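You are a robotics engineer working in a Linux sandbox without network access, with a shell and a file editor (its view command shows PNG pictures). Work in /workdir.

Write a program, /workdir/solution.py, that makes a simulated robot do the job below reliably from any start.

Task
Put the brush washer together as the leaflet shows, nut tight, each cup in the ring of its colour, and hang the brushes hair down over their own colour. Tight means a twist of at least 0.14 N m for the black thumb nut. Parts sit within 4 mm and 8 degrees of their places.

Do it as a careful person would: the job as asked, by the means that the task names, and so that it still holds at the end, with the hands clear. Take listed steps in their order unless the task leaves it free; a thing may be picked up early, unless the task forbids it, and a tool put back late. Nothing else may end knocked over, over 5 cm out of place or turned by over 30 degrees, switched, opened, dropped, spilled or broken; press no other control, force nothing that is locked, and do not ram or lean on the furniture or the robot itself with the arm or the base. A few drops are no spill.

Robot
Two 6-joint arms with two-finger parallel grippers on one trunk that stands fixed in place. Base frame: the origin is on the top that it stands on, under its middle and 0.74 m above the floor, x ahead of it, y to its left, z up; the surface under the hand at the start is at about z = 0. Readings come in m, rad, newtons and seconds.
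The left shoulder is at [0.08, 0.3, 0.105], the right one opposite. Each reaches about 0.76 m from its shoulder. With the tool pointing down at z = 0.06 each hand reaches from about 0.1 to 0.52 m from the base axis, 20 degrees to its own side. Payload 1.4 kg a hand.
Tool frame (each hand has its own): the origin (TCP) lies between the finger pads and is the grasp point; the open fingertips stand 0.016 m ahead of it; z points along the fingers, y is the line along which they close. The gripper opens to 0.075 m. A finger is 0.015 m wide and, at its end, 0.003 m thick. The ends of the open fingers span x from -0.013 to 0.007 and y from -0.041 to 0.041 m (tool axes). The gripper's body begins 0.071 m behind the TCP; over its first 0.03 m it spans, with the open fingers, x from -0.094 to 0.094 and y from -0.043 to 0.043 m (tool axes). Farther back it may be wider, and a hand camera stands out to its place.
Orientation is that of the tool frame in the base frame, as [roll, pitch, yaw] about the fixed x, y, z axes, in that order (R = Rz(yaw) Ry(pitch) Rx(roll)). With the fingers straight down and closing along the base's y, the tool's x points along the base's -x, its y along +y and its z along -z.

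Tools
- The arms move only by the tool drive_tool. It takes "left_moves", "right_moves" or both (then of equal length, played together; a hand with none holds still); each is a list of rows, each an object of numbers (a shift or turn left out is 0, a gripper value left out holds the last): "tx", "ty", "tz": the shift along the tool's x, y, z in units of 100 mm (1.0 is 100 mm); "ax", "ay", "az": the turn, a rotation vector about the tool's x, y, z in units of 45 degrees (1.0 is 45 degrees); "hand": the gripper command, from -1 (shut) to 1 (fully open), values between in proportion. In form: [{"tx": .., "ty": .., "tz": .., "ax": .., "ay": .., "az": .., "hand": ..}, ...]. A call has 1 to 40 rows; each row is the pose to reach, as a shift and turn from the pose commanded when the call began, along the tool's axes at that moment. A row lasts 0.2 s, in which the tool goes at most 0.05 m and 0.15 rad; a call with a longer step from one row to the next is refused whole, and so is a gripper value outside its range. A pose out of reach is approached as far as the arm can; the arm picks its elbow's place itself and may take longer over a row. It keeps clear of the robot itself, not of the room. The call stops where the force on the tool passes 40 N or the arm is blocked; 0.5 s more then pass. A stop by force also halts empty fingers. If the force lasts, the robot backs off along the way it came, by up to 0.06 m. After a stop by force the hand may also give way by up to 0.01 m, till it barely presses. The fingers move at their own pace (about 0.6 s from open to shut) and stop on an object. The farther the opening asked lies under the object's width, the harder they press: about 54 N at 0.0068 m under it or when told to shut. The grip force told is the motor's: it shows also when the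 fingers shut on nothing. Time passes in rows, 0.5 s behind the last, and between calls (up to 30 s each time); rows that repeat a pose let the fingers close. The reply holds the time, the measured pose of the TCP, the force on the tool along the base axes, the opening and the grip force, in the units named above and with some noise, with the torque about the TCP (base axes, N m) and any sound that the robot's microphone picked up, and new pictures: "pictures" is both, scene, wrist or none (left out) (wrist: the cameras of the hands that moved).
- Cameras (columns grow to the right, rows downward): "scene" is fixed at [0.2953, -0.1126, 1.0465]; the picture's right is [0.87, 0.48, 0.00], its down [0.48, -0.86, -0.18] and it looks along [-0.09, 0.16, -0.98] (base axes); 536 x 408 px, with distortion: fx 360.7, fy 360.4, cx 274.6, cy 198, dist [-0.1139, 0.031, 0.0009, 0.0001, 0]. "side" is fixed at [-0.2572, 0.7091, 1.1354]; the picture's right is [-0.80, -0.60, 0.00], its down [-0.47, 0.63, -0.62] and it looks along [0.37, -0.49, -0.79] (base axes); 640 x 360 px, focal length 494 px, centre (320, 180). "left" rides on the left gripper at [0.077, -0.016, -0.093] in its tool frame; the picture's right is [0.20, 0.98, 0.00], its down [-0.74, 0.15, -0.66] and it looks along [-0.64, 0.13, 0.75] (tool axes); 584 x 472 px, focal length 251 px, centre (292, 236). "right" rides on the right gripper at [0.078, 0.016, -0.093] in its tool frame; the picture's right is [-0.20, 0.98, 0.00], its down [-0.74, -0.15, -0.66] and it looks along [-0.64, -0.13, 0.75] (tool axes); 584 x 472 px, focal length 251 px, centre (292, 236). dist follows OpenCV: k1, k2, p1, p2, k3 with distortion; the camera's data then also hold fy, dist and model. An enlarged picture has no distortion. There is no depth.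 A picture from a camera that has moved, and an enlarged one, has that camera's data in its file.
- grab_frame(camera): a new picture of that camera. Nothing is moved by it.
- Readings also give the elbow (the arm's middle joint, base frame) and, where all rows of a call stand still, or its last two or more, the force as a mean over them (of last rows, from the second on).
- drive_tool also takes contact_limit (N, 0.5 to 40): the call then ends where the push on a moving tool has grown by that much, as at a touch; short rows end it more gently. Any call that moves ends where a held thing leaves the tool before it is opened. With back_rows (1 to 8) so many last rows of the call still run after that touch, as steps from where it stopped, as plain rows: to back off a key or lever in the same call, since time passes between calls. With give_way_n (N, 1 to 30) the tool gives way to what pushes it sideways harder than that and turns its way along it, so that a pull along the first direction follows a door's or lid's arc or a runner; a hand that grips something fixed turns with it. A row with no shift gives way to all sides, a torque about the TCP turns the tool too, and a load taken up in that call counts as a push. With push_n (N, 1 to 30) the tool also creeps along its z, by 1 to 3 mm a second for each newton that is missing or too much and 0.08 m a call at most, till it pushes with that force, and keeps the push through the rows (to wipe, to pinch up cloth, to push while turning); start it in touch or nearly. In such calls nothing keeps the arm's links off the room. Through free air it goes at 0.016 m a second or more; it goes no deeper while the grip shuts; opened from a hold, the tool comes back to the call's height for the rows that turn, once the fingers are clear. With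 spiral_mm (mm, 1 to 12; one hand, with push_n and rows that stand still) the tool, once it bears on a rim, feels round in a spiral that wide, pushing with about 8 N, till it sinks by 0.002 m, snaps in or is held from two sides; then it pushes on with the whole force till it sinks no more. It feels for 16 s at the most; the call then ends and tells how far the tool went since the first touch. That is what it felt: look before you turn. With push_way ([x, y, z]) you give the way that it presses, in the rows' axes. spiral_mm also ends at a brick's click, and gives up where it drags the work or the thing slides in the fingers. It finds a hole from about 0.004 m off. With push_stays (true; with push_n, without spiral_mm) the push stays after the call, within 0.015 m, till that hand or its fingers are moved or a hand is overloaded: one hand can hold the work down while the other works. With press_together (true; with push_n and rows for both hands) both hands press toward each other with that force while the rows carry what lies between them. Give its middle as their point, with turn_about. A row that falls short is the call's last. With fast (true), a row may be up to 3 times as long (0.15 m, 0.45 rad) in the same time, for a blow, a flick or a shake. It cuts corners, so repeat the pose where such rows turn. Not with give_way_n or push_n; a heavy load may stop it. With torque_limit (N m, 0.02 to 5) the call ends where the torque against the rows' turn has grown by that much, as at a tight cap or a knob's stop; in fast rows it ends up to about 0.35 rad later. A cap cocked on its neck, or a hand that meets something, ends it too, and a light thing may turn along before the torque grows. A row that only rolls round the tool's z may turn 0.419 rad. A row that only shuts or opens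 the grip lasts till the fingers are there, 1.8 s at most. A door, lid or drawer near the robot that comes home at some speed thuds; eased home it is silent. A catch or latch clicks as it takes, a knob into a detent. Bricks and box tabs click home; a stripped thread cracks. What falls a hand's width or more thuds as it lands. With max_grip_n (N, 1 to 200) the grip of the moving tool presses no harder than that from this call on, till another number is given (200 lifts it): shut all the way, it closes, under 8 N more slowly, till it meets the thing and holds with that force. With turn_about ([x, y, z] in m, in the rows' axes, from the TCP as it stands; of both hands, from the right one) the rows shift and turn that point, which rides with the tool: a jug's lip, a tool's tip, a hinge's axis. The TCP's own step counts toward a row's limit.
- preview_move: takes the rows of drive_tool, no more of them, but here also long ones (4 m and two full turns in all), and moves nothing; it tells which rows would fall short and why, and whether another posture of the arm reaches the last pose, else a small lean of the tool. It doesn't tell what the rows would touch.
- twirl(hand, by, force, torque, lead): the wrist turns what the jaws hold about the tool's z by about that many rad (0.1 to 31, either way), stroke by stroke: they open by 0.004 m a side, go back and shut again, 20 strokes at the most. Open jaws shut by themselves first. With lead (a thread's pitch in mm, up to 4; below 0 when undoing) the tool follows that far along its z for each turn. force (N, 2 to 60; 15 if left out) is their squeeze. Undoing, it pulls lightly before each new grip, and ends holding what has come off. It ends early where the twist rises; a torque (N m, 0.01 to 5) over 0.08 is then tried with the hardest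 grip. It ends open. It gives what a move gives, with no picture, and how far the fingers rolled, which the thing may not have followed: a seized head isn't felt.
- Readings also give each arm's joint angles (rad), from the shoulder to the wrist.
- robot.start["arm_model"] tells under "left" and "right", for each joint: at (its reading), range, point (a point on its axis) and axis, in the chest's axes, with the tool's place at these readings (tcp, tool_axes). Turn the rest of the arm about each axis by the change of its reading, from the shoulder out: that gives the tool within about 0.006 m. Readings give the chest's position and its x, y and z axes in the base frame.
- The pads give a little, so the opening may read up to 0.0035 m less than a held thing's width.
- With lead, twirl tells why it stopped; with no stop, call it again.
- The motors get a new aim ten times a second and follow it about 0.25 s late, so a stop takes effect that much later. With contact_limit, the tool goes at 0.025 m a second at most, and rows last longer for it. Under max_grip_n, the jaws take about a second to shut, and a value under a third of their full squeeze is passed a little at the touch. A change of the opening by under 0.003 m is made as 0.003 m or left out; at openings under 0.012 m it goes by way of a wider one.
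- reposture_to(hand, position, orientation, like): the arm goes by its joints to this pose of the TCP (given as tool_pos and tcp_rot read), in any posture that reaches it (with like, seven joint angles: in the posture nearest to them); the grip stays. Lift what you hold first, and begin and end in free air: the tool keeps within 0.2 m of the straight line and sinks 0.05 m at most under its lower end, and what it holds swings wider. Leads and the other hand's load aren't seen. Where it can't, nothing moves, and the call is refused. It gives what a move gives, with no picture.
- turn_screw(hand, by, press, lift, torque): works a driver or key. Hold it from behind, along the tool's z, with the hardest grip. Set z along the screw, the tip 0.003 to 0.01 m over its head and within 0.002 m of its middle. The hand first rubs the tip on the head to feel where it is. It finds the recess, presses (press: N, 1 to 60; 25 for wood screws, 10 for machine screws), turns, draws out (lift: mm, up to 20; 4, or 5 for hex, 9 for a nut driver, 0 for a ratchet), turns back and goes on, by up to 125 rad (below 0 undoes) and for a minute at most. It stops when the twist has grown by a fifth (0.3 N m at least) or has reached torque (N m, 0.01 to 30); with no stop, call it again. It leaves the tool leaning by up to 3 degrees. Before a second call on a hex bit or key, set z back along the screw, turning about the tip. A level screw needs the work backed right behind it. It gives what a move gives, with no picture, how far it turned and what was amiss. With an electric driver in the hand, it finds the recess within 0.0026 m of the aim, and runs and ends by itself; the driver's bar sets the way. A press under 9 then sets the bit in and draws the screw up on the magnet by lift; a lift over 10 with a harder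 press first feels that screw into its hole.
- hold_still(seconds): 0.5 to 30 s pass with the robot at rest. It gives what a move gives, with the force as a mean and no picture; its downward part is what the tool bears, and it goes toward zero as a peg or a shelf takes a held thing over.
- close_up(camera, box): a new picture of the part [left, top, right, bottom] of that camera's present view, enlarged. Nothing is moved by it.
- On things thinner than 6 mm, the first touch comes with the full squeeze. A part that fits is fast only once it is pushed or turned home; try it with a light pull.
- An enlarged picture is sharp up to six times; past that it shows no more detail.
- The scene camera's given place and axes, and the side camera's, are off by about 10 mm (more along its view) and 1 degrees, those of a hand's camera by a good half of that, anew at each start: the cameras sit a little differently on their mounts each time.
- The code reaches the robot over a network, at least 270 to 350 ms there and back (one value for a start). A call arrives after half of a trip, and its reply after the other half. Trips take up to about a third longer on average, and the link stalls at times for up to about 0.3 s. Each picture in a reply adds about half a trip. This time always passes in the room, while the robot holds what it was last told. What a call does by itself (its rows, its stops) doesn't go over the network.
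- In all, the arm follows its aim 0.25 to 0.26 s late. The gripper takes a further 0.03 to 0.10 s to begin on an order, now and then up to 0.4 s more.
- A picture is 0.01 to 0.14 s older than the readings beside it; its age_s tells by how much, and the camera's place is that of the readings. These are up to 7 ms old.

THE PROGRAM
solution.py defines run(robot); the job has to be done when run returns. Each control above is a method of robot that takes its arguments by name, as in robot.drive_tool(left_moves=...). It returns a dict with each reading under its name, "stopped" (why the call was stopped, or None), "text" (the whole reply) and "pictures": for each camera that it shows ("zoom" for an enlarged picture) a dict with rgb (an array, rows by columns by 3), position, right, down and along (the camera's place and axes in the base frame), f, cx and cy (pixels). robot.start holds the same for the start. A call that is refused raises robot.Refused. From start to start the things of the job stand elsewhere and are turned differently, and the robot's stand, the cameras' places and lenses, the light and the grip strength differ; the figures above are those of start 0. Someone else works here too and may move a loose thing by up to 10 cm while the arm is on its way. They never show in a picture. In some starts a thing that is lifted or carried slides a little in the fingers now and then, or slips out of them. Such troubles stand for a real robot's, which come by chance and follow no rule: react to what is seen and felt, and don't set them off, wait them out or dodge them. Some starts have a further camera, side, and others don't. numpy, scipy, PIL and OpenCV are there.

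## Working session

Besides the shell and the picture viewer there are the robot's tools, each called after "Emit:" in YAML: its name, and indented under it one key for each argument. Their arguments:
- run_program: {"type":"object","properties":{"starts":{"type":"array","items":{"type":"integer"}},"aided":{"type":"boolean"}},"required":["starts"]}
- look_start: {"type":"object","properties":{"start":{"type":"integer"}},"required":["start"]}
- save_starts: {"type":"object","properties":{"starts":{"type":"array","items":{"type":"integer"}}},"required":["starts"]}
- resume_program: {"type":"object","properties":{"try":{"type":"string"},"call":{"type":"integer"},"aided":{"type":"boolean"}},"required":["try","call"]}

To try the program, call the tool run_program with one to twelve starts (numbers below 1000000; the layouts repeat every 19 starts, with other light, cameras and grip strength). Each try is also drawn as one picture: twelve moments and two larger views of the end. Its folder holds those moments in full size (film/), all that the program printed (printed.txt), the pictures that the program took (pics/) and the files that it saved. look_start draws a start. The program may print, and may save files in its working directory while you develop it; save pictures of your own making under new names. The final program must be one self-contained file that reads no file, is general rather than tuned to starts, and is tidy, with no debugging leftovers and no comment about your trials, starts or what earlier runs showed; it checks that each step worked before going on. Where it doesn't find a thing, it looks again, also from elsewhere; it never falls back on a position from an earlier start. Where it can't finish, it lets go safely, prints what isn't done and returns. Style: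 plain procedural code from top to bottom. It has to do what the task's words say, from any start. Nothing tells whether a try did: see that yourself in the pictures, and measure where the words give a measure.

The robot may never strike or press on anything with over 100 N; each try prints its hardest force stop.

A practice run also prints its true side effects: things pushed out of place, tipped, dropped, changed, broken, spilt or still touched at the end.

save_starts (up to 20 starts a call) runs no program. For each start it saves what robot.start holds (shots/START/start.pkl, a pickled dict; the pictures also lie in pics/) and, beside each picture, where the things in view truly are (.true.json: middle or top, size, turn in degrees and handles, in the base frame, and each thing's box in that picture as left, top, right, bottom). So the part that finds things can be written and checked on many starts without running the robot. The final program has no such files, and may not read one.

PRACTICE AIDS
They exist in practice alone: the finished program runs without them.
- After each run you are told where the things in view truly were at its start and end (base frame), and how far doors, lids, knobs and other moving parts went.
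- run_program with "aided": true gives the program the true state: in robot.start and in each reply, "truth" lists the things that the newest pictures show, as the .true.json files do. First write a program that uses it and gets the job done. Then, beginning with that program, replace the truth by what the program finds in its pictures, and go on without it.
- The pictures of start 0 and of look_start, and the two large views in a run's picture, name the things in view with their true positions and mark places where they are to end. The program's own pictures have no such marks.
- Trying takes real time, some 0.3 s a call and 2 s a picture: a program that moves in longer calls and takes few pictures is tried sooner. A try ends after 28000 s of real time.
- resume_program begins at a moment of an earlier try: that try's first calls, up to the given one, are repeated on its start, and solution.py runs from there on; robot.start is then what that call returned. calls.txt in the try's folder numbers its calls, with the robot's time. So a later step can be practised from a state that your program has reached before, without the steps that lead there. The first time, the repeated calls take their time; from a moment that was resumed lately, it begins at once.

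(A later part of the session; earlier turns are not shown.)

```bash
cd /workdir; cat src/3_room.py src/5b_calib.py
```

```text
# ---------------------------------------------------------------- shapes and clearance

def tube(inner, outer, bottom, top, at=np.eye(4)):
    return at, True, np.array([inner, outer, bottom, top]) * MM


def block(half_x, half_y, bottom, top, at=np.eye(4)):
    return at, False, np.array([half_x, half_y, bottom, top]) * MM


def around(k, radius=0.0):
    """Frame on the k-th of the washer's three spokes."""
    return frame(spin(2, k * 120 * DEG)) @ frame(p=[radius * MM, 0, 0])


HEADROOM = 0.045  # on its way the arm keeps over whatever may stand on the table
LEAFLET_LEAN = frame(spin(1, 30 * DEG))
SOLIDS = {
    "base": [tube(0, 91.6, 0, 12), tube(8.5, 17, 12, 36)] + [tube(28, 32, 12, 18.5, around(k, 52)) for k in range(3)],
    "cup": [tube(25, 27, 0, 45), tube(0, 26, 0, 4)],
    "grid": [tube(0, 22, 0, 6), tube(0, 3, 6, 40), tube(0, 6, 40, 54)],
    "post": [tube(0, 8, 3, 94), tube(0, 6, 94, 111), tube(0, 3, 111, 126)],
    "hanger": [tube(6.5, 16.5, 0, 20)] + [block(13, 9, 0, 9.5, around(k, 28)) for k in range(3)]
    + [block(12, 27, 0, 10, around(k, 52)) for k in range(3)],
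    "nut": [tube(0, 13.5, 6, 16), tube(0, 8, 0, 6)],
    "brush": [tube(0, 4, 10, 24), tube(0, 5, 24, 140), tube(0, 9.5, 71.5, 76.5), tube(0, 3, 140, 170)],
    "leaflet": [block(5, 215, 0, 325, LEAFLET_LEAN)],
}
# Balls (x, y, z, radius) that enclose a thing while it is carried.
BULK = {
    "cup": [[14 * np.cos(a), 14 * np.sin(a), z, 16] for a in np.arange(6) * 60 * DEG for z in (13, 32)],
    "grid": [[15 * np.cos(a), 15 * np.sin(a), 5, 9] for a in np.arange(6) * 60 * DEG] + [[0, 0, 25, 6]],
    "post": [[0, 0, z, 9] for z in range(8, 125, 11)],
    "hanger": [[*(spin(2, k * 120 * DEG) @ [x, y, 7]), 13] for k in range(3)
               for x, y in ((10, 0), (30, 0), (52, 0), (52, 18), (52, -18))],
    "nut": [[0, 0, 10, 14]],
    "brush": [[0, 0, z, 6] for z in range(5, 170, 8)],
}
# One finger, layer by layer: z, from x, to x, thickness.
FINGER = [(14.5, -6.2, 6.2, 3), (10.5, -10, 6.5, 3.6), (6, -13, 7, 4.2), (1, -17, 7, 4.8), (-4.5, -21, 7.5, 5.4),
          (-11, -25, 8, 6), (-18, -30, 8, 9), (-27, -37, 8, 13), (-38, -53, 8, 17.5), (-50, -76, 9, 23),
          (-62, -94, 12, 27)]
FINGER_BALLS = np.array([[x, t / 2, z, t / 2] for z, a, b, t in FINGER
                         for x in np.linspace(a + t / 2, b - t / 2, int((b - a) / max(t, 5)) + 1)]) * MM
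PALM_BALLS = np.array([[x, y, -77, 19] for x in (-78, -53, -28, -4) for y in (-32, -11, 11, 32)]
                      + [[-44, 0, -112, 38], [-44, 0, -140, 38], [-44, 0, -166, 42]]) * MM
ROUGH_HAND = np.array([[-44, 0, -166, 44], [-44, 0, -120, 44], [-65, 0, -70, 50], [-15, 0, -70, 54],
                       [-8, 0, -15, 48]]) * MM
LINK_BALLS = [np.array(balls) * MM for balls in (
    [[0, 0, z, 42] for z in (70, 120, 170, 220, 264)],
    [[x, 0, 60, 42] for x in (40, 90, 140, 190)],
    [[0, 0, 0, 50], [35, 0, 40, 42], [74, 0, 60, 44]])]


def hand_balls(hand, opening, camera=True):
    """Balls that fill the hand, in the tool's frame; the fingers' come first."""
    finger = FINGER_BALLS + [0, opening / 2, 0, 0]
    balls = [finger, finger * [1, -1, 1, 1], PALM_BALLS]
    if camera:
        lens = ARMS[hand]["mount"][:3, 3]
        balls += [np.c_[np.linspace([-0.015, 0, -0.125], lens, 6)[1:], [0.009] * 4 + [0.023]]]
    return np.concatenate(balls)


def rough_balls(hand, q):
    """A few large balls that enclose the arm with its hand and camera."""
    lens = ARMS[hand]["told_mount"][:3, 3]
    return robot_balls(hand, q, np.r_[ROUGH_HAND, [[*lens, 0.032], [0.025, 0, -0.11, 0.025]]], as_read=True)


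def room_between_arms(hand, q, other_q=None):
    """Least distance from the arm, at each row of q, to the other one (as it stands, if left out)."""
    other = other_hand(hand)
    return room_between(rough_balls(hand, q), rough_balls(other, ARMS[other]["q"] if other_q is None else other_q))


def room_between(a, b):
    """Least distance between two sets of balls; either may be a stack of sets."""
    a, b = a[..., :, None, :], b[..., None, :, :]
    return (length(a[..., :3] - b[..., :3]) - a[..., 3] - b[..., 3]).min((-1, -2))


def placed_balls(T, balls):
    """Balls given in the frame T, or in each of a stack of frames."""
    centres = balls[:, :3] @ np.swapaxes(T[..., :3, :3], -1, -2) + T[..., None, :3, 3]
    return np.concatenate([centres, np.broadcast_to(balls[:, 3:], centres.shape[:-1] + (1,))], -1)


def robot_balls(hand, q, balls, as_read=False):
    """The arm's own balls and the given ones of its hand: where they truly are, or where the robot takes them to be."""
    offsets, origin = (0, SHOULDERS[hand]) if as_read else (ARMS[hand]["offsets"], ARMS[hand]["origin"])
    frames = [shifted(T, origin) for T in links(q + offsets)]
    return np.concatenate([placed_balls(T, b) for T, b in zip(frames, LINK_BALLS + [balls])], -2)


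def solids_of(kind, pose):
    return [(pose @ at, round_, size) for at, round_, size in SOLIDS[kind]]


def lowest_point(kind, pose):
    """Height of the thing's lowest point, for a pose or a stack of them."""
    up = pose[..., 2, 2].clip(-1, 1)
    return pose[..., 2, 3] + np.min([np.minimum(bottom * up, top * up) - radius * np.sqrt(1 - up ** 2)
                                     for _, round_, (_, radius, bottom, top) in SOLIDS[kind] if round_], 0)


def room_of(name, poses):
    """Least distance from the thing, at each of these poses, to all others."""
    balls = placed_balls(poses, np.array(BULK[THINGS[name]["kind"]]) * MM)
    free = np.min([distance_to(solid, balls[..., :3].reshape(-1, 3)) for solid in known_solids([name])], 0)
    return (free.reshape(balls.shape[:-1]) - balls[..., 3]).min(-1)


def body_of(kind, pose):
    """Points that span the thing."""
    corners = [carry(at, grid_of([-(b if round_ else a), b if round_ else a], [-b, b], [bottom, top]))
               for at, round_, (a, b, bottom, top) in solids_of(kind, pose)]
    return np.vstack(corners)


def fixed_solids():
    """Camera mast and the arms' feet, as wide as the robot itself keeps clear of them."""
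    solids = [tube(0, 58, 0, 80), tube(0, 42, 0, 620, frame(spin(1, -17 * DEG))),
              block(80, 60, 540, 720, frame(p=[-0.11, 0, 0]))]
    return solids + [tube(0, 72, 0, 150, frame(p=SHOULDERS[hand] * [1, 1, 0])) for hand in HANDS]


def loose_solids(without=()):
    """The things of the job, the rack under the brushes and whatever else the hands have felt on the table."""
    solids = CELL["rack"] + CELL["felt"]
    for name, thing in THINGS.items():
        if thing["pose"] is not None and name not in without:
            solids += solids_of(thing["kind"], thing["pose"])
    return solids


def known_solids(without=()):
    return fixed_solids() + loose_solids(without)


def solids_round(name):
    """The known solids but for those that would move with this thing."""
    return known_solids([name] + [other for other, thing in THINGS.items() if name == "base" and thing["seated"]])


def distance_to(solid, points):
    at, round_, (a, b, bottom, top) = solid
    x, y, z = ((points - at[:3, 3]) @ at[:3, :3]).T
    if round_:
        side = np.hypot(x, y) - b
        side = np.maximum(side, a - b - side) if a else side
    else:
        side = outside(np.abs(x) - a, np.abs(y) - b)
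    return outside(side, np.maximum(bottom - z, z - top))


def outside(a, b):
    """Distance to a corner, from the distances to its two faces."""
    return np.hypot(np.maximum(a, 0), np.maximum(b, 0)) + np.minimum(np.maximum(a, b), 0)


def room_for(balls, solids):
    """Least distance from each set of balls to the solids, up to a few centimetres."""
    centres, free = balls[..., :3].reshape(-1, 3), np.full(balls[..., 3].size, 0.08)
    for solid in solids:
        at, _, size = solid
        offset, reach = centres - at[:3, 3], np.hypot(size[:2].max() * 1.5, size[3]) + 0.07
        near = np.flatnonzero(np.einsum("ij,ij->i", offset, offset) < reach ** 2)
        free[near] = np.minimum(free[near], distance_to(solid, centres[near]))
    return (free.reshape(balls.shape[:-1]) - balls[..., 3]).min(-1)


def clearances(hand, q, opening, load=None, without=(), floor=0.0, alone=False):
    """For each row of q, the free distances round the arm: to the things, the floor, the rest of the room,
    the robot's stand, the arm itself and the other arm.

    load: kind and pose in the tool of what it carries. alone: the other arm will be at rest.
    """
    balls = hand_balls(hand, opening)
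    if load:
        balls = np.concatenate([balls, placed_balls(load[1], np.array(BULK[load[0]]) * MM)])
    body = robot_balls(hand, q, balls)
    upper_arm, rest_of_arm = np.split(body, [len(LINK_BALLS[0])], 1)
    palm = body[:, 2 * len(FINGER_BALLS) - len(balls):]
    room = [block(10, 1000, 0, 1000, frame(p=[0.71, 0, 0]))]
    if THINGS["leaflet"]["pose"] is not None:  # a second leaflet stands to the right of it
        beside = THINGS["leaflet"]["pose"] @ frame(p=[0, -0.7, 0]) @ LEAFLET_LEAN
        room.append(block(60, 500, 0, 300, beside @ frame(p=[0.05, 0, 0])))
    over_others = (np.maximum(palm[..., 2] - 0.03, 0.06 - beyond_area(palm)) - palm[..., 3]).min(1)
    as_read = robot_balls(hand, q, balls, as_read=True)[:, len(LINK_BALLS[0]):]
    wrist_ahead = links(q * [0, 1, 1, 1, 1, 1])[2][:, 0] @ [0.074, 0, 0, 1]  # over the shoulder it would swing round
    from_itself = np.minimum(room_between(palm, np.concatenate([upper_arm, rest_of_arm[:, :2]], 1)), wrist_ahead - 0.01)
    return np.stack([room_for(rest_of_arm, loose_solids(without)), (body[..., 2] - body[..., 3]).min(1) - floor,
                     np.minimum(room_for(body, room), over_others), room_for(as_read, fixed_solids()),
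                     from_itself - 0.008,
                     room_between_arms(hand, q, RESTS[other_hand(hand)] if alone else None) - 0.025], -1)


def present_clearances(hand, q, floor=0.0):
    """The same for the hand as it is, with what it holds."""
    arm = ARMS[hand]
    return clearances(hand, q, arm["width"], arm["holds"] and (THINGS[arm["holds"]]["kind"], arm["grip"]), floor=floor)


def beyond_area(points):
    """How far the points are outside the part of the table where the things of this job stood."""
    return (points[..., :2] @ CELL["area"][:, :2].T + CELL["area"][:, 2]).max(-1)


def route(hand, goal):
    """Waypoints in joint angles from here to the goal, round everything that is known; None if it finds no way."""
    arm, rng = ARMS[hand], CELL["rng"]
    ends = np.array([arm["q"], goal])
    end_room = present_clearances(hand, ends, HEADROOM)
    margins = np.array([20, 20, 20, 12, 12, 20]) * MM

    def free(a, b):
        q = np.linspace(a, b, int(np.abs(b - a).max() / 0.025) + 2)
        needed = (end_room - 0.002 + 0.06 * length(q[:, None] - ends)[..., None]).min(1).clip(max=margins)
        return all((present_clearances(hand, q[part], HEADROOM) > needed[part]).all()
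                   for part in (slice(None, None, -8), slice(None)))

    if free(*ends):
        return [goal]
    trees, highest = [[[ends[0]]], [[ends[1]]]], tool_pose(hand, ends)[:, 2, 3].max() + (0.03 if arm["holds"] else 0.2)
    for count in range(1500):
        margins *= 0.9994
        tree, other = trees[count % 2], trees[1 - count % 2]
        target = ends[0] + rng.uniform(-0.1, 1.1) * (goal - ends[0]) + rng.normal(0, min(0.7, 0.15 + count / 500), 6)
        target = np.clip(target, LOWEST + 0.05, HIGHEST - 0.05)
        branch = min(tree, key=lambda chain: length(chain[-1] - target))
        step = branch[-1] + (target - branch[-1]) * min(1, rng.uniform(0.2, 1.2) / length(target - branch[-1]))
        if tool_pose(hand, step)[2, 3] > highest + count / 3000 or not free(branch[-1], step):
            continue
        tree.append(branch + [step])
        meeting = min(other, key=lambda chain: length(chain[-1] - step))
        if free(step, meeting[-1]):
            path = (tree[-1] + meeting[::-1])[::1 if count % 2 == 0 else -1]
            short, at = [], 0
            while at < len(path) - 1:
                at = next(k for k in range(len(path) - 1, at, -1) if k == at + 1 or free(path[at], path[k]))
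                short.append(path[at])
            dev_note("route", hand, count, len(short))  #DEV
            return short
    return None


def draw_clear(hand):
    """Move the hand straight up or back from between the things, by the way that passes them widest."""
    slopes, sizes = grid_of([0, 0.3, 0.5, 0.7, 1], [0.02, 0.04, 0.065, 0.09, 0.12]).T
    for _ in range(3):
        tool = tool_pose(hand)
        ways = sizes[:, None] * unit(np.outer(slopes, UP) - np.outer(1 - slopes, tool[:3, 2]))
        q = joints_for(hand, shifted(tool, ways[:, None] * np.linspace(0, 1, 13)[:, None]))
        free = present_clearances(hand, np.nan_to_num(q).reshape(-1, 6)).reshape(*q.shape[:2], -1)
        nearer = (np.minimum(free[:, :1] - 0.001, 0.004) - free).max((1, 2)).clip(0)
        wide = free[..., 0].clip(max=0.02)
        scores = wide.mean(1) / 2 + wide[:, -1] - 0.05 * sizes - 5 * nearer + joint_room(q).min(1).clip(max=0)
        best = scores.argmax()
        dev_note("clear", hand, slopes[best], sizes[best] / MM, free[best, [0, -1]].ravel() / MM)  #DEV
        stop = slide(hand, shifted(tool, ways[best]), 0.01)
        if present_clearances(hand, ARMS[hand]["q"][None])[0, 0] > 0.008:
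            return
        if stop:
            slopes, sizes = slopes[slopes != slopes[best]], sizes[slopes != slopes[best]]


def travel(hand, goal, opening=None):
    """Go to these joint angles through free air, setting the fingers on the way."""
    arm = ARMS[hand]
    if joint_room(goal) < -0.06:
        raise Trouble("the pose is out of reach")
    arm["watches"] = False
    if present_clearances(hand, arm["q"][None])[0, 0] < 0.005:
        draw_clear(hand)
    if not arm["aim_known"]:
        renew_aim(hand)
    path, waypoints = [arm["q"]], route(hand, goal)
    if waypoints is None:
        draw_clear(hand)
        raise Trouble(f"the {hand} arm has no free way")
    for waypoint in waypoints:
        path += [*joint_line(path[-1], waypoint, 0.75 if arm["holds"] else 1.0), waypoint]
    stop = follow(hand, path[1:], opening)
    for each in HANDS:
        check_hold(each)
    if stop:
        reached = length(np.array(path) - arm["q"]).argmin()
        follow(hand, path[reached::-1][:5])
        THINGS["base"]["lost"] = True
        raise Trouble(f"the {hand} arm was stopped on its way: {stop}")


# ---------------------------------------------------------------- calibration

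def calibrate_camera(hand):
    """Find how the camera sits on the hand from pictures of the fingers."""
    arm, sights = ARMS[hand], []
    for opening in (0.03, WIDEST):
        width = set_fingers(hand, opening)
        view = hand_view(hand, carry(tool_pose(hand), [0, 0, -0.008]), 1.25)
        sights.append((dict(view, pose=arm["told_mount"], balls=()), dict(kind="fingers", opening=width)))
    steps = np.arange(-0.0165, 0.017, 0.0015)
    starts = [start for view, fingers in sights
              for start in scan(view, fingers, [(np.eye(4), grid_of(steps, steps, steps))], 0.001, keep=2)]
    fits = [fit(sights, start, [8, 8, 8, 0.5, 0.5, 0.5], np.eye(4), reach=2.5) for start in starts]
    seen, share = max(fits, key=lambda item: item[1])
    dev_note("fingers", hand, share, gap(np.eye(4), seen) / ([MM] * 3 + [DEG] * 3), views=sights, pose=seen)  #DEV
    if share < 0.6:
        raise Trouble(f"the {hand} camera does not show the fingers")
    arm["mount"] = np.linalg.inv(seen) @ arm["told_mount"]


def view_postures(hand, point, distances, tilts, other_postures=()):
    """Joint angles at which the hand's camera shows the point over the fingers, clear of the other arm."""
    rng = CELL["rng"]
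    R = pointing_down(rng.uniform(-np.pi, np.pi, 6000), rng.uniform(*tilts, 6000) * DEG) \
        @ spin(0, rng.uniform(-25, 25, 6000) * DEG)
    ahead = ARMS[hand]["mount"][:3, 3] + np.outer(rng.uniform(*distances, 6000), [-0.36, 0, 0.93])
    q = joints_for(hand, frame(R, point - np.einsum("nij,nj->ni", R, ahead)))
    q = q[(joint_room(q) > 0.1) & (q[:, 2] > STRETCHED) & (np.abs(q[:, 4]) < 1.3) & (np.abs(q[:, 5]) < 1.7)]
    for posture in (None, *other_postures):
        q = q[room_between_arms(hand, q, posture) > 0.055]
    return q[:200][clearances(hand, q[:200], WIDEST, floor=HEADROOM).min(1) > 0.02] if len(q) else q


def viewpoints(hand, point, count, distances=(0.2, 0.3)):
    """Some postures to look at the point from, unlike each other; none if it cannot be seen."""
    q = view_postures(hand, point, distances, (-30, 50))
    chosen = [q[length(q - READY).argmin()]] if len(q) else []
    while 0 < len(chosen) < count:
        chosen.append(q[length((q[:, None] - chosen) * [2, 2, 2, 1.5, 1, 0.7]).min(1).argmax()])
    ordered = chosen[:1]
    for _ in chosen[1:]:
        ordered.append(min((c for c in chosen if not any(c is d for d in ordered)),
                           key=lambda c: length(c - ordered[-1])))
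    return ordered


def solve_arm(hand, sightings, mount):
    """Fit joint offsets, shoulder and camera to the base as seen from several postures. Returns the worst miss."""
    arm, base = ARMS[hand], THINGS["base"]["pose"]
    q, seen = (np.array(column) for column in zip(*sightings))
    spread = np.r_[np.array([0.5, 0.5, 1, 3, 1.5, 2.5]) * DEG, [0.01] * 3, [0.0006] * 3, [0.25 * DEG] * 3,
                   0.04, 0.04, 4 * DEG]
    noise = np.r_[0.0005, 0.0005, 0.0007, [0.25 * DEG] * 3]

    def unpack(x):
        x = x * spread
        return x[:6], SHOULDERS[hand] + x[6:9], mount @ nudge(x[9:15]), base @ nudge([*x[15:17], 0, 0, 0, x[17]])

    def misses(x):
        offsets, origin, camera, pose = unpack(x)
        at_ready = links(READY + offsets)[3][:3, 3] + origin - links(READY)[3][:3, 3] - SHOULDERS[hand]
        return np.r_[(gap(pose, shifted(links(q + offsets)[3], origin) @ camera @ seen) / noise).ravel(),
                     x, at_ready / 0.004]

    solution = least_squares(misses, np.zeros(len(spread)), max_nfev=30)
    arm["offsets"], arm["origin"], arm["mount"], pose = unpack(solution.x)
    note_pose("base", pose)
    dev_note("solve", hand, len(q), np.abs(solution.fun[:6 * len(q)]).max(), arm["offsets"] / DEG, (arm["origin"] - SHOULDERS[hand]) / MM, solution.x[9:15], pose[:2, 3] / MM)  #DEV
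    return np.abs(solution.fun[:6 * len(q)]).max()


def calibrate_arm(hand):
    """Look at the base from several sides to learn where the tool truly is at given readings."""
    arm, base = ARMS[hand], THINGS["base"]
    mount, sightings = arm["mount"], []
    arm.update(offsets=np.zeros(6), origin=SHOULDERS[hand])
    try:
        postures = viewpoints(hand, base["pose"][:3, 3], 5)
        if not postures:
            raise Trouble(f"the {hand} camera cannot be brought over the base")
        for q in postures:
            travel(hand, q)
            view = hand_view(hand, base["pose"][:3, 3], 1.3)
            reach = 0.06 if len(sightings) < 2 else 0.03
            steps = np.arange(-reach, reach + 1e-6, 0.004)
            trials = [(turned_about(base["pose"], base["pose"][:3, 3], turn * DEG),
                       grid_of(steps, steps, np.arange(-2, 3) * reach / 4)) for turn in (-6, 0, 6)]
            pose = search(view, "base", trials, 0.004, [15, 15, 15, 5, 5, 5])[1]
            if pose is None:
                raise Trouble("the base is not where it was")
            pose = fit([(view, base)], pose, [15, 15, 15, 5, 5, 5], reach=2)[0]
            sightings.append((arm["q"], np.linalg.inv(view["pose"]) @ pose))
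            if solve_arm(hand, sightings, mount) > 8:
                raise Trouble("the views of the base do not agree")
    except Trouble:
        arm.update(offsets=np.zeros(6), origin=SHOULDERS[hand], mount=mount)
        raise
```

```bash
cd /workdir; cat src/4c_find.py
```

```text
# ---------------------------------------------------------------- finding things

# core: height of the thing's middle on its axis; stances: slopes of that axis, in degrees from the
# vertical, at which it rests on the table, the usual one first; leaning: slopes at which it may lean on
# other things; headings: the turns to try; marks, shade, by: spots on it, the first at its middle, and
# how they stand out from the table; beside: darker spots next to it.
LOOKS = {
    "base": dict(core=12, stances=[0], headings=np.arange(0, 360, 10),
                 marks=[[-76, 0, 12], [38, 66, 12], [38, -66, 12], [-55, 0, 12]], shade="white", by=0.1),
    "cup": dict(core=22, stances=[0, 90, 180], headings=[0], marks=[[0, 0, 45]], shade="white", by=0.0),
    "grid": dict(core=7, stances=[0, 109], headings=[0], marks=[[0, 0, 7]], shade="dark", by=0.08),
    "nut": dict(core=11, stances=[0, 46, 90, 180], leaning=[22, 68, 112, 135, 158], headings=[0],
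                marks=[[0, 0, 13]], shade="dark", by=0.08),
    "hanger": dict(core=20, stances=[0], headings=np.arange(0, 120, 6),
                   marks=[[52, 0, 10], [-26, 45, 10], [-26, -45, 10]], shade="white", by=0.12),
    "post": dict(core=55, stances=[90], headings=np.arange(0, 360, 4),
                 marks=[[0, -8, 55], [0, -8, 10], [0, -8, 88]], shade="white", by=0.05,
                 beside=[[15, 0, 55], [-15, 0, 55], [0, 0, -7], [0, 0, 122], [15, 0, 10], [-15, 0, 10]]),
    "brush": dict(core=90, stances=[90], leaning=[70, 80, 100, 110], headings=np.arange(0, 360, 5),
                  marks=[[0, 0, 90], [0, 0, 60], [0, 0, 53], [0, 0, 67]], shade=None, by=0.2),
}
RACK = 0.022  # height of a brush's axis in the rack
SPINE = np.outer(np.arange(0, 171, 5) * MM, UP)  # points on a brush's axis
POST_REVERSED = frame(spin(0, np.pi), [0, 0, 0.126])
# The share of a thing's outline that a picture has to show: of a loose thing, and of one in its seat.
GOOD_FITS = {"base": 0.5, "cup": 0.55, "grid": 0.62, "nut": 0.7, "hanger": 0.6, "post": 0.45, "brush": 0.62}
SEATED_FITS = {"cup": 0.5, "grid": 0.45, "nut": 0.58, "hanger": 0.58, "post": 0.58, "brush": 0.45}


def core_of(kind, pose):
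    return pose[..., :3, 3] + LOOKS[kind]["core"] * MM * pose[..., :3, 2]


def onto_table(kind, poses):
    """The shifts that set the thing on the table, with its middle over the origin."""
    return -core_of(kind, poses) * [1, 1, 0] - lowest_point(kind, poses)[..., None] * UP


def resting_poses(kind, stance):
    """The thing at rest over the origin, turned every way."""
    headings = LOOKS[kind]["headings"]
    if stance % 180 and len(headings) == 1:
        headings = np.arange(0, 360, 12)
    poses = frame(spin(2, np.multiply(headings, DEG)) @ spin(1, stance * DEG) @ spin(2, -90 * DEG))
    return shifted(poses, onto_table(kind, poses))


def slopes_to_try(thing):
    look = LOOKS[thing["kind"]]
    return look["stances"] + look.get("leaning", []) if thing["fell"] else look["stances"][:1]


def stance_of(kind, pose):
    return min(LOOKS[kind]["stances"], key=lambda stance: abs(stance * DEG - np.arccos(pose[2, 2].clip(-1, 1))))


def is_lying(pose):
    return abs(pose[2, 2]) < 0.95


def turned_about(pose, point, angle):
    """The pose turned about the vertical through a point."""
    return frame(spin(2, angle), point) @ frame(p=-point) @ pose


def colours_at(view, points):
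    pixels = project(view, points)
    column, row = pixels.clip(0, view["size"] - 1).astype(int).T
    return np.log(view["image"][row, column] + 30)


def has_its_colour(view, thing, pose):
    """Whether a cup or a brush's handle is of the right colour, or the post's shaft evenly grey."""
    kind = thing["kind"]
    if kind not in ("cup", "brush", "post"):
        return True
    if kind != "cup":
        spots = np.outer(np.arange(52, 160, 3) if kind == "brush" else np.arange(10, 90, 3), UP)
    elif (view["pose"][:3, 3] - pose[:3, 3]) @ pose[:3, 2] > 0.055:
        spots = circle(26, 45, "any", 40)[:, :3]
    else:
        spots = circle(12, 12, "any", 20)[:, :3]
    spots = carry(pose, spots * MM)
    spots = spots[in_picture(view, project(view, spots)) & ~hidden(spots, view["pose"][:3, 3], [], view["balls"])]
    if len(spots) < 5:
        return False
    colours = colours_at(view, spots)
    hues = colours @ np.array([SHADES[colour] for colour in COLOURS]).T
    if kind == "post":
        dev_post(np.percentile(np.abs(hues).max(1), 75), np.percentile(length(np.diff(colours, axis=0)), 75))  #DEV
        tint, flecks = np.abs(hues).max(1), length(np.diff(colours, axis=0))
        return np.percentile(tint, 75) < 0.3 and np.percentile(flecks, 75) < 0.2
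    if kind == "brush":
        sideways = 0.01 * unit(np.cross(pose[:3, 2], view["pose"][:3, 3] - pose[:3, 3]))
        if min(np.median(length(colours - colours_at(view, spots + side * sideways))) for side in (-1, 1)) < 0.15:
            return False
    own = COLOURS.index(thing["colour"])
    return np.median(hues[:, own] - np.delete(hues, own, 1).max(1)) > (0 if len(hues) > 20 and kind == "cup" else 0.2)


def faces_like_the_nut(view, pose):
    """Whether the nut's flat side, if this pose turns it to the eye, shows as an even grey."""
    if (view["pose"][:3, 3] - pose[:3, 3]) @ pose[:3, 2] < 0.04:
        return True
    rings = [colours_at(view, carry(pose, circle(radius, 16, "any", 24)[:, :3] * MM)) for radius in (5.5, 7, 8.5, 10)]
    return np.percentile(np.ptp(np.mean(rings, 2), axis=0), 75) < 0.11


def ends_like_the_post(view, pose):
    """Whether a lying bar ends where the post does, with the table showing on both sides of the stud."""
    flat = frame(spin(2, heading(pose[:3, 2])), pose[:3, 3])

    def stands_out(along, across):
        spots = grid_of(along, across, [0.0]) * MM
        aside = np.where(spots[:, 1:2] < 0, -1, 1) * [0, 0.022, 0] + spots * [1, 0, 1]
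        return np.median(length(colours_at(view, carry(flat, spots)) - colours_at(view, carry(flat, aside))))

    body = stands_out(np.arange(10, 90, 5), [-5, -1, 1, 5])
    ends = max(stands_out([118, 121, 124, 127], [-6.5, 6.5]), stands_out([-13, -11, -9], [-5, -1, 1, 5]))
    return ends < 0.75 * body


def is_taken(name, pose, eye):
    """Whether another thing of its kind is known to be at this pose or, seen from the eye, along a part of it."""
    kind = THINGS[name]["kind"]
    others = [thing["pose"] for other, thing in THINGS.items()
              if other != name and thing["kind"] == kind and thing["pose"] is not None]

    def overlap(other):
        own, its = unit(carry(pose, SPINE) - eye), carry(other, SPINE) - eye
        return (length(np.cross(own[:, None], its)).min(1) < 0.007).sum()

    return any(length(core_of(kind, other) - core_of(kind, pose)) < 0.02 or kind == "brush" and overlap(other) > 6
               for other in others)


def search(view, name, trials, grain, spread, guess=None):
    """The thing in this view, going by trial poses and a guess: (share of its outline, pose or None)."""
    thing = THINGS[name]
    kind = thing["kind"]

    def possible(pose, sure=False):
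        eye = view["pose"][:3, 3]
        some_bar = kind == "post" and not sure and guess is None and abs(unit(eye - pose[:3, 3]) @ pose[:3, 2]) < 0.5
        misleading = sum(length((place - core_of(kind, pose))[:2]) < 0.015 for place in thing["misled"]) > 1
        return not (misleading or is_taken(name, pose, eye) or some_bar and not ends_like_the_post(view, pose))

    def starts():
        yield from [] if guess is None else [guess]
        nearby = grid_of(np.arange(-6, 7), np.arange(-6, 7), [0]) * grain * 0.6
        twins = sum(other["kind"] == kind for other in THINGS.values())
        for pose in scan(view, thing, trials, grain, 3 + twins, possible):
            yield scan(view, thing, [(pose, nearby)], grain, 1)[0]

    best = (GOOD_FITS[kind] if guess is None else 0.52, None)
    for start in starts():
        pivot = frame(p=core_of(kind, start))
        pose, share = fit([(view, thing)], start, spread, pivot, solids_round(name), reach=1.5 * grain / MM)
        dev_candidate(view, name, pose, share)  #DEV
        if kind == "nut" and thing["fell"] and not faces_like_the_nut(view, pose):
            continue
        if share > best[0] and possible(pose, share > 0.85) and has_its_colour(view, thing, pose):
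            best = (share + 0.08 * (start is guess), pose)
        if best[0] > 0.85:
            break
    return best if best[1] is not None else (0, None)


def table_spots(step):
    """Points on the table within reach of the arms."""
    spots = grid_of(np.arange(0.02, 0.69, step), np.arange(-0.45, 0.65, step), [0.0])
    if THINGS["leaflet"]["pose"] is not None:
        x, y, _ = carry(np.linalg.inv(THINGS["leaflet"]["pose"]), spots).T
        spots = spots[(x < 0) | (y > 0.2)]
    return spots[np.minimum(*[length(spots - SHOULDERS[hand]) for hand in HANDS]) < 0.7]


def likely_poses(view, thing, stance, spots):
    """Trials for the thing in this stance, at those of the spots where the picture has its colours."""
    kind, look = thing["kind"], LOOKS[thing["kind"]]
    if kind == "cup" and stance:
        look = dict(marks=[[0, 0, 12]], shade=None, by=0.1)
    shade = SHADES[look["shade"] or thing["colour"]]
    table = np.median(colours_at(view, spots), 0)
    turns, trials = resting_poses(kind, stance), []
    if kind == "brush" and not thing["fell"]:
        turns = shifted(turns, (RACK - turns[0, 2, 3]) * UP)
    if kind in ("post", "brush"):
        middle = colours_at(view, spots + carry(turns[0], np.array(look["marks"][0]) * MM)) - table
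        grey = np.abs(middle @ np.array([SHADES["red"], SHADES["yellow"]]).T - 0.08).max(1) < 0.16
        spots = spots[(middle @ shade > look["by"]) & (grey | bool(thing["colour"]))]
    for turn in turns:
        likely, marks = spots, carry(turn, np.array(look["marks"]) * MM)
        for mark in marks:
            likely = likely[(colours_at(view, likely + mark) - table) @ shade > look["by"]]
        for spot in look.get("beside", []):
            step = colours_at(view, likely + marks[0]) - colours_at(view, likely + carry(turn, np.array(spot) * MM))
            likely = likely[step @ shade > 0.1]
        trials.append((turn, likely))
    return trials


def search_table(view, name, unknown_height=False):
    """Look for the thing wherever the view shows the table; if it fell, in all stances and on other things too."""
    thing = THINGS[name]
    kind, spots = thing["kind"], table_spots(0.003)
    spots = spots[in_picture(view, project(view, spots))]
    for solid in [] if thing["fell"] else solids_round(name):
        for height in [RACK + 0.004] if kind == "brush" else [0.004, 0.022]:
            spots = spots[distance_to(solid, spots + height * UP) > 0.003]
    if not len(spots):
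        return None
    found = []
    for slope in slopes_to_try(thing):
        height = 30 if unknown_height else 10 if thing["fell"] else 3 if slope else 0
        lean = 4 if thing["fell"] and "leaning" in LOOKS[kind] else 0.3
        oriented = slope % 180 > 0 or len(LOOKS[kind]["headings"]) > 1
        trials = likely_poses(view, thing, slope, spots)
        found.append(search(view, name, trials, 0.003, [6, 6, height, lean, lean, 6 * oriented]))
    pose = max(found, key=lambda item: item[0])[1]
    if pose is not None and (thing["fell"] or kind == "brush" and CELL["rack"]):
        return come_to_rest(view, name, pose)
    return pose


def come_to_rest(view, name, pose):
    """The pose moved along the line of sight until the thing lies on the table, or on what is under it."""
    kind = THINGS[name]["kind"]
    core = core_of(kind, pose)
    if kind == "brush" and lies_in_rack(along_sight(view, pose, core, RACK)):
        return along_sight(view, pose, core, RACK)
    poses = np.array([along_sight(view, pose, core, core[2] - lowest_point(kind, pose) + rise)
                      for rise in np.arange(0, 0.15, 0.002)])
    return poses[np.argmax(room_of(name, poses) > -0.004)]


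def along_sight(view, pose, point, height):
    """The pose moved along the line of sight until this point of it is at that height."""
    sight = point - view["pose"][:3, 3]
    return shifted(pose, sight * (height - point[2]) / sight[2])


def search_near(view, name, loose=False):
    """Look for the thing where it should be. loose: the camera's place is known only roughly."""
    thing = THINGS[name]
    kind, pose = thing["kind"], thing["pose"]
    oriented = is_lying(pose) or len(LOOKS[kind]["headings"]) > 1
    steps = np.arange(-0.02, 0.0201, 0.002)
    shifts = grid_of(steps, steps, [-0.008, 0.0, 0.008])
    lean = 5 if thing["fell"] else 1 if loose or is_lying(pose) else 0.3
    found = []
    for guess in [pose, pose @ POST_REVERSED] if kind == "post" else [pose]:
        trials = [(turned_about(guess, core_of(kind, guess), turn * DEG), shifts)
                  for turn in ([0, -4, 4] if oriented else [0])]
        found.append(search(view, name, trials, 0.002, [6, 6, 5, lean, lean, 5 * oriented], guess))
    for slope in slopes_to_try(thing) if thing["fell"] else []:
        turns = resting_poses(kind, slope)
        trials = [(shifted(turn, core_of(kind, pose) - core_of(kind, turn)), shifts) for turn in turns
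                  if kind not in ("brush", "post") or abs(turn[:2, 2] @ pose[:2, 2]) > 0.8]
        found.append(search(view, name, trials, 0.002, [6, 6, 5, lean, lean, 8]))
    return max(found, key=lambda item: item[0])[1]


def find_leaflet(view):
    shifts = grid_of(np.arange(0.4, 0.68, 0.007), np.arange(-0.2, 0.3, 0.007), [0.0])
    trials = [(frame(spin(2, turn * DEG)), shifts) for turn in range(-12, 13, 3)]
    fits = [fit([(view, THINGS["leaflet"])], start, [8, 8, 3, 1, 3, 3], reach=10)
            for start in scan(view, THINGS["leaflet"], trials, 0.008)]
    pose, share = max(fits, key=lambda item: item[1])
    dev_candidate(view, "leaflet", pose, share)  #DEV
    return pose if share > 0.4 else None


def note_pose(name, pose):
    """Remember where a thing is; what is seated on the base goes along with it."""
    if name == "base" and THINGS[name]["pose"] is not None:
        change = pose @ np.linalg.inv(THINGS[name]["pose"])
        for thing in THINGS.values():
            if thing["seated"]:
                thing["pose"] = change @ thing["pose"]
    THINGS[name]["pose"] = pose


def level(pose, height=0.0):
    return frame(spin(2, heading(pose[:3, 0])), [*pose[:2, 3], height])


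def note_area():
    found = [body_of(thing["kind"], thing["pose"])[:, :2] for name, thing in THINGS.items()
             if thing["pose"] is not None and name != "leaflet"]
    if found:
        CELL["area"] = ConvexHull(np.vstack(found)).equations


def lies_in_rack(pose):
    """Whether a brush at this pose is in one row with those that were found in the rack."""
    middle = pose[:3, 3] + 0.085 * pose[:3, 2]
    return any(at[:3, 0] @ pose[:3, 2] > 0.995 and (np.abs((middle - at[:3, 3]) @ at[:3, :2]) < [0.012, 0.11]).all()
               for at, *_ in CELL["rack"][::3])


def note_rack():
    """The rack is known from the brushes that lie in it."""
    brushes = [thing["pose"] for thing in THINGS.values() if thing["kind"] == "brush" and thing["pose"] is not None]
    tips = [frame(spin(2, heading(pose[:3, 2])), pose[:3, 3] * [1, 1, 0]) for pose in brushes]
    CELL["rack"] = [block(half, 16, 0, top, tip @ frame(p=[x * MM, 0, 0]))
                    for tip in tips for x, half, top in ((85, 40, 5), (57, 4, 22), (114, 4, 22))]
```

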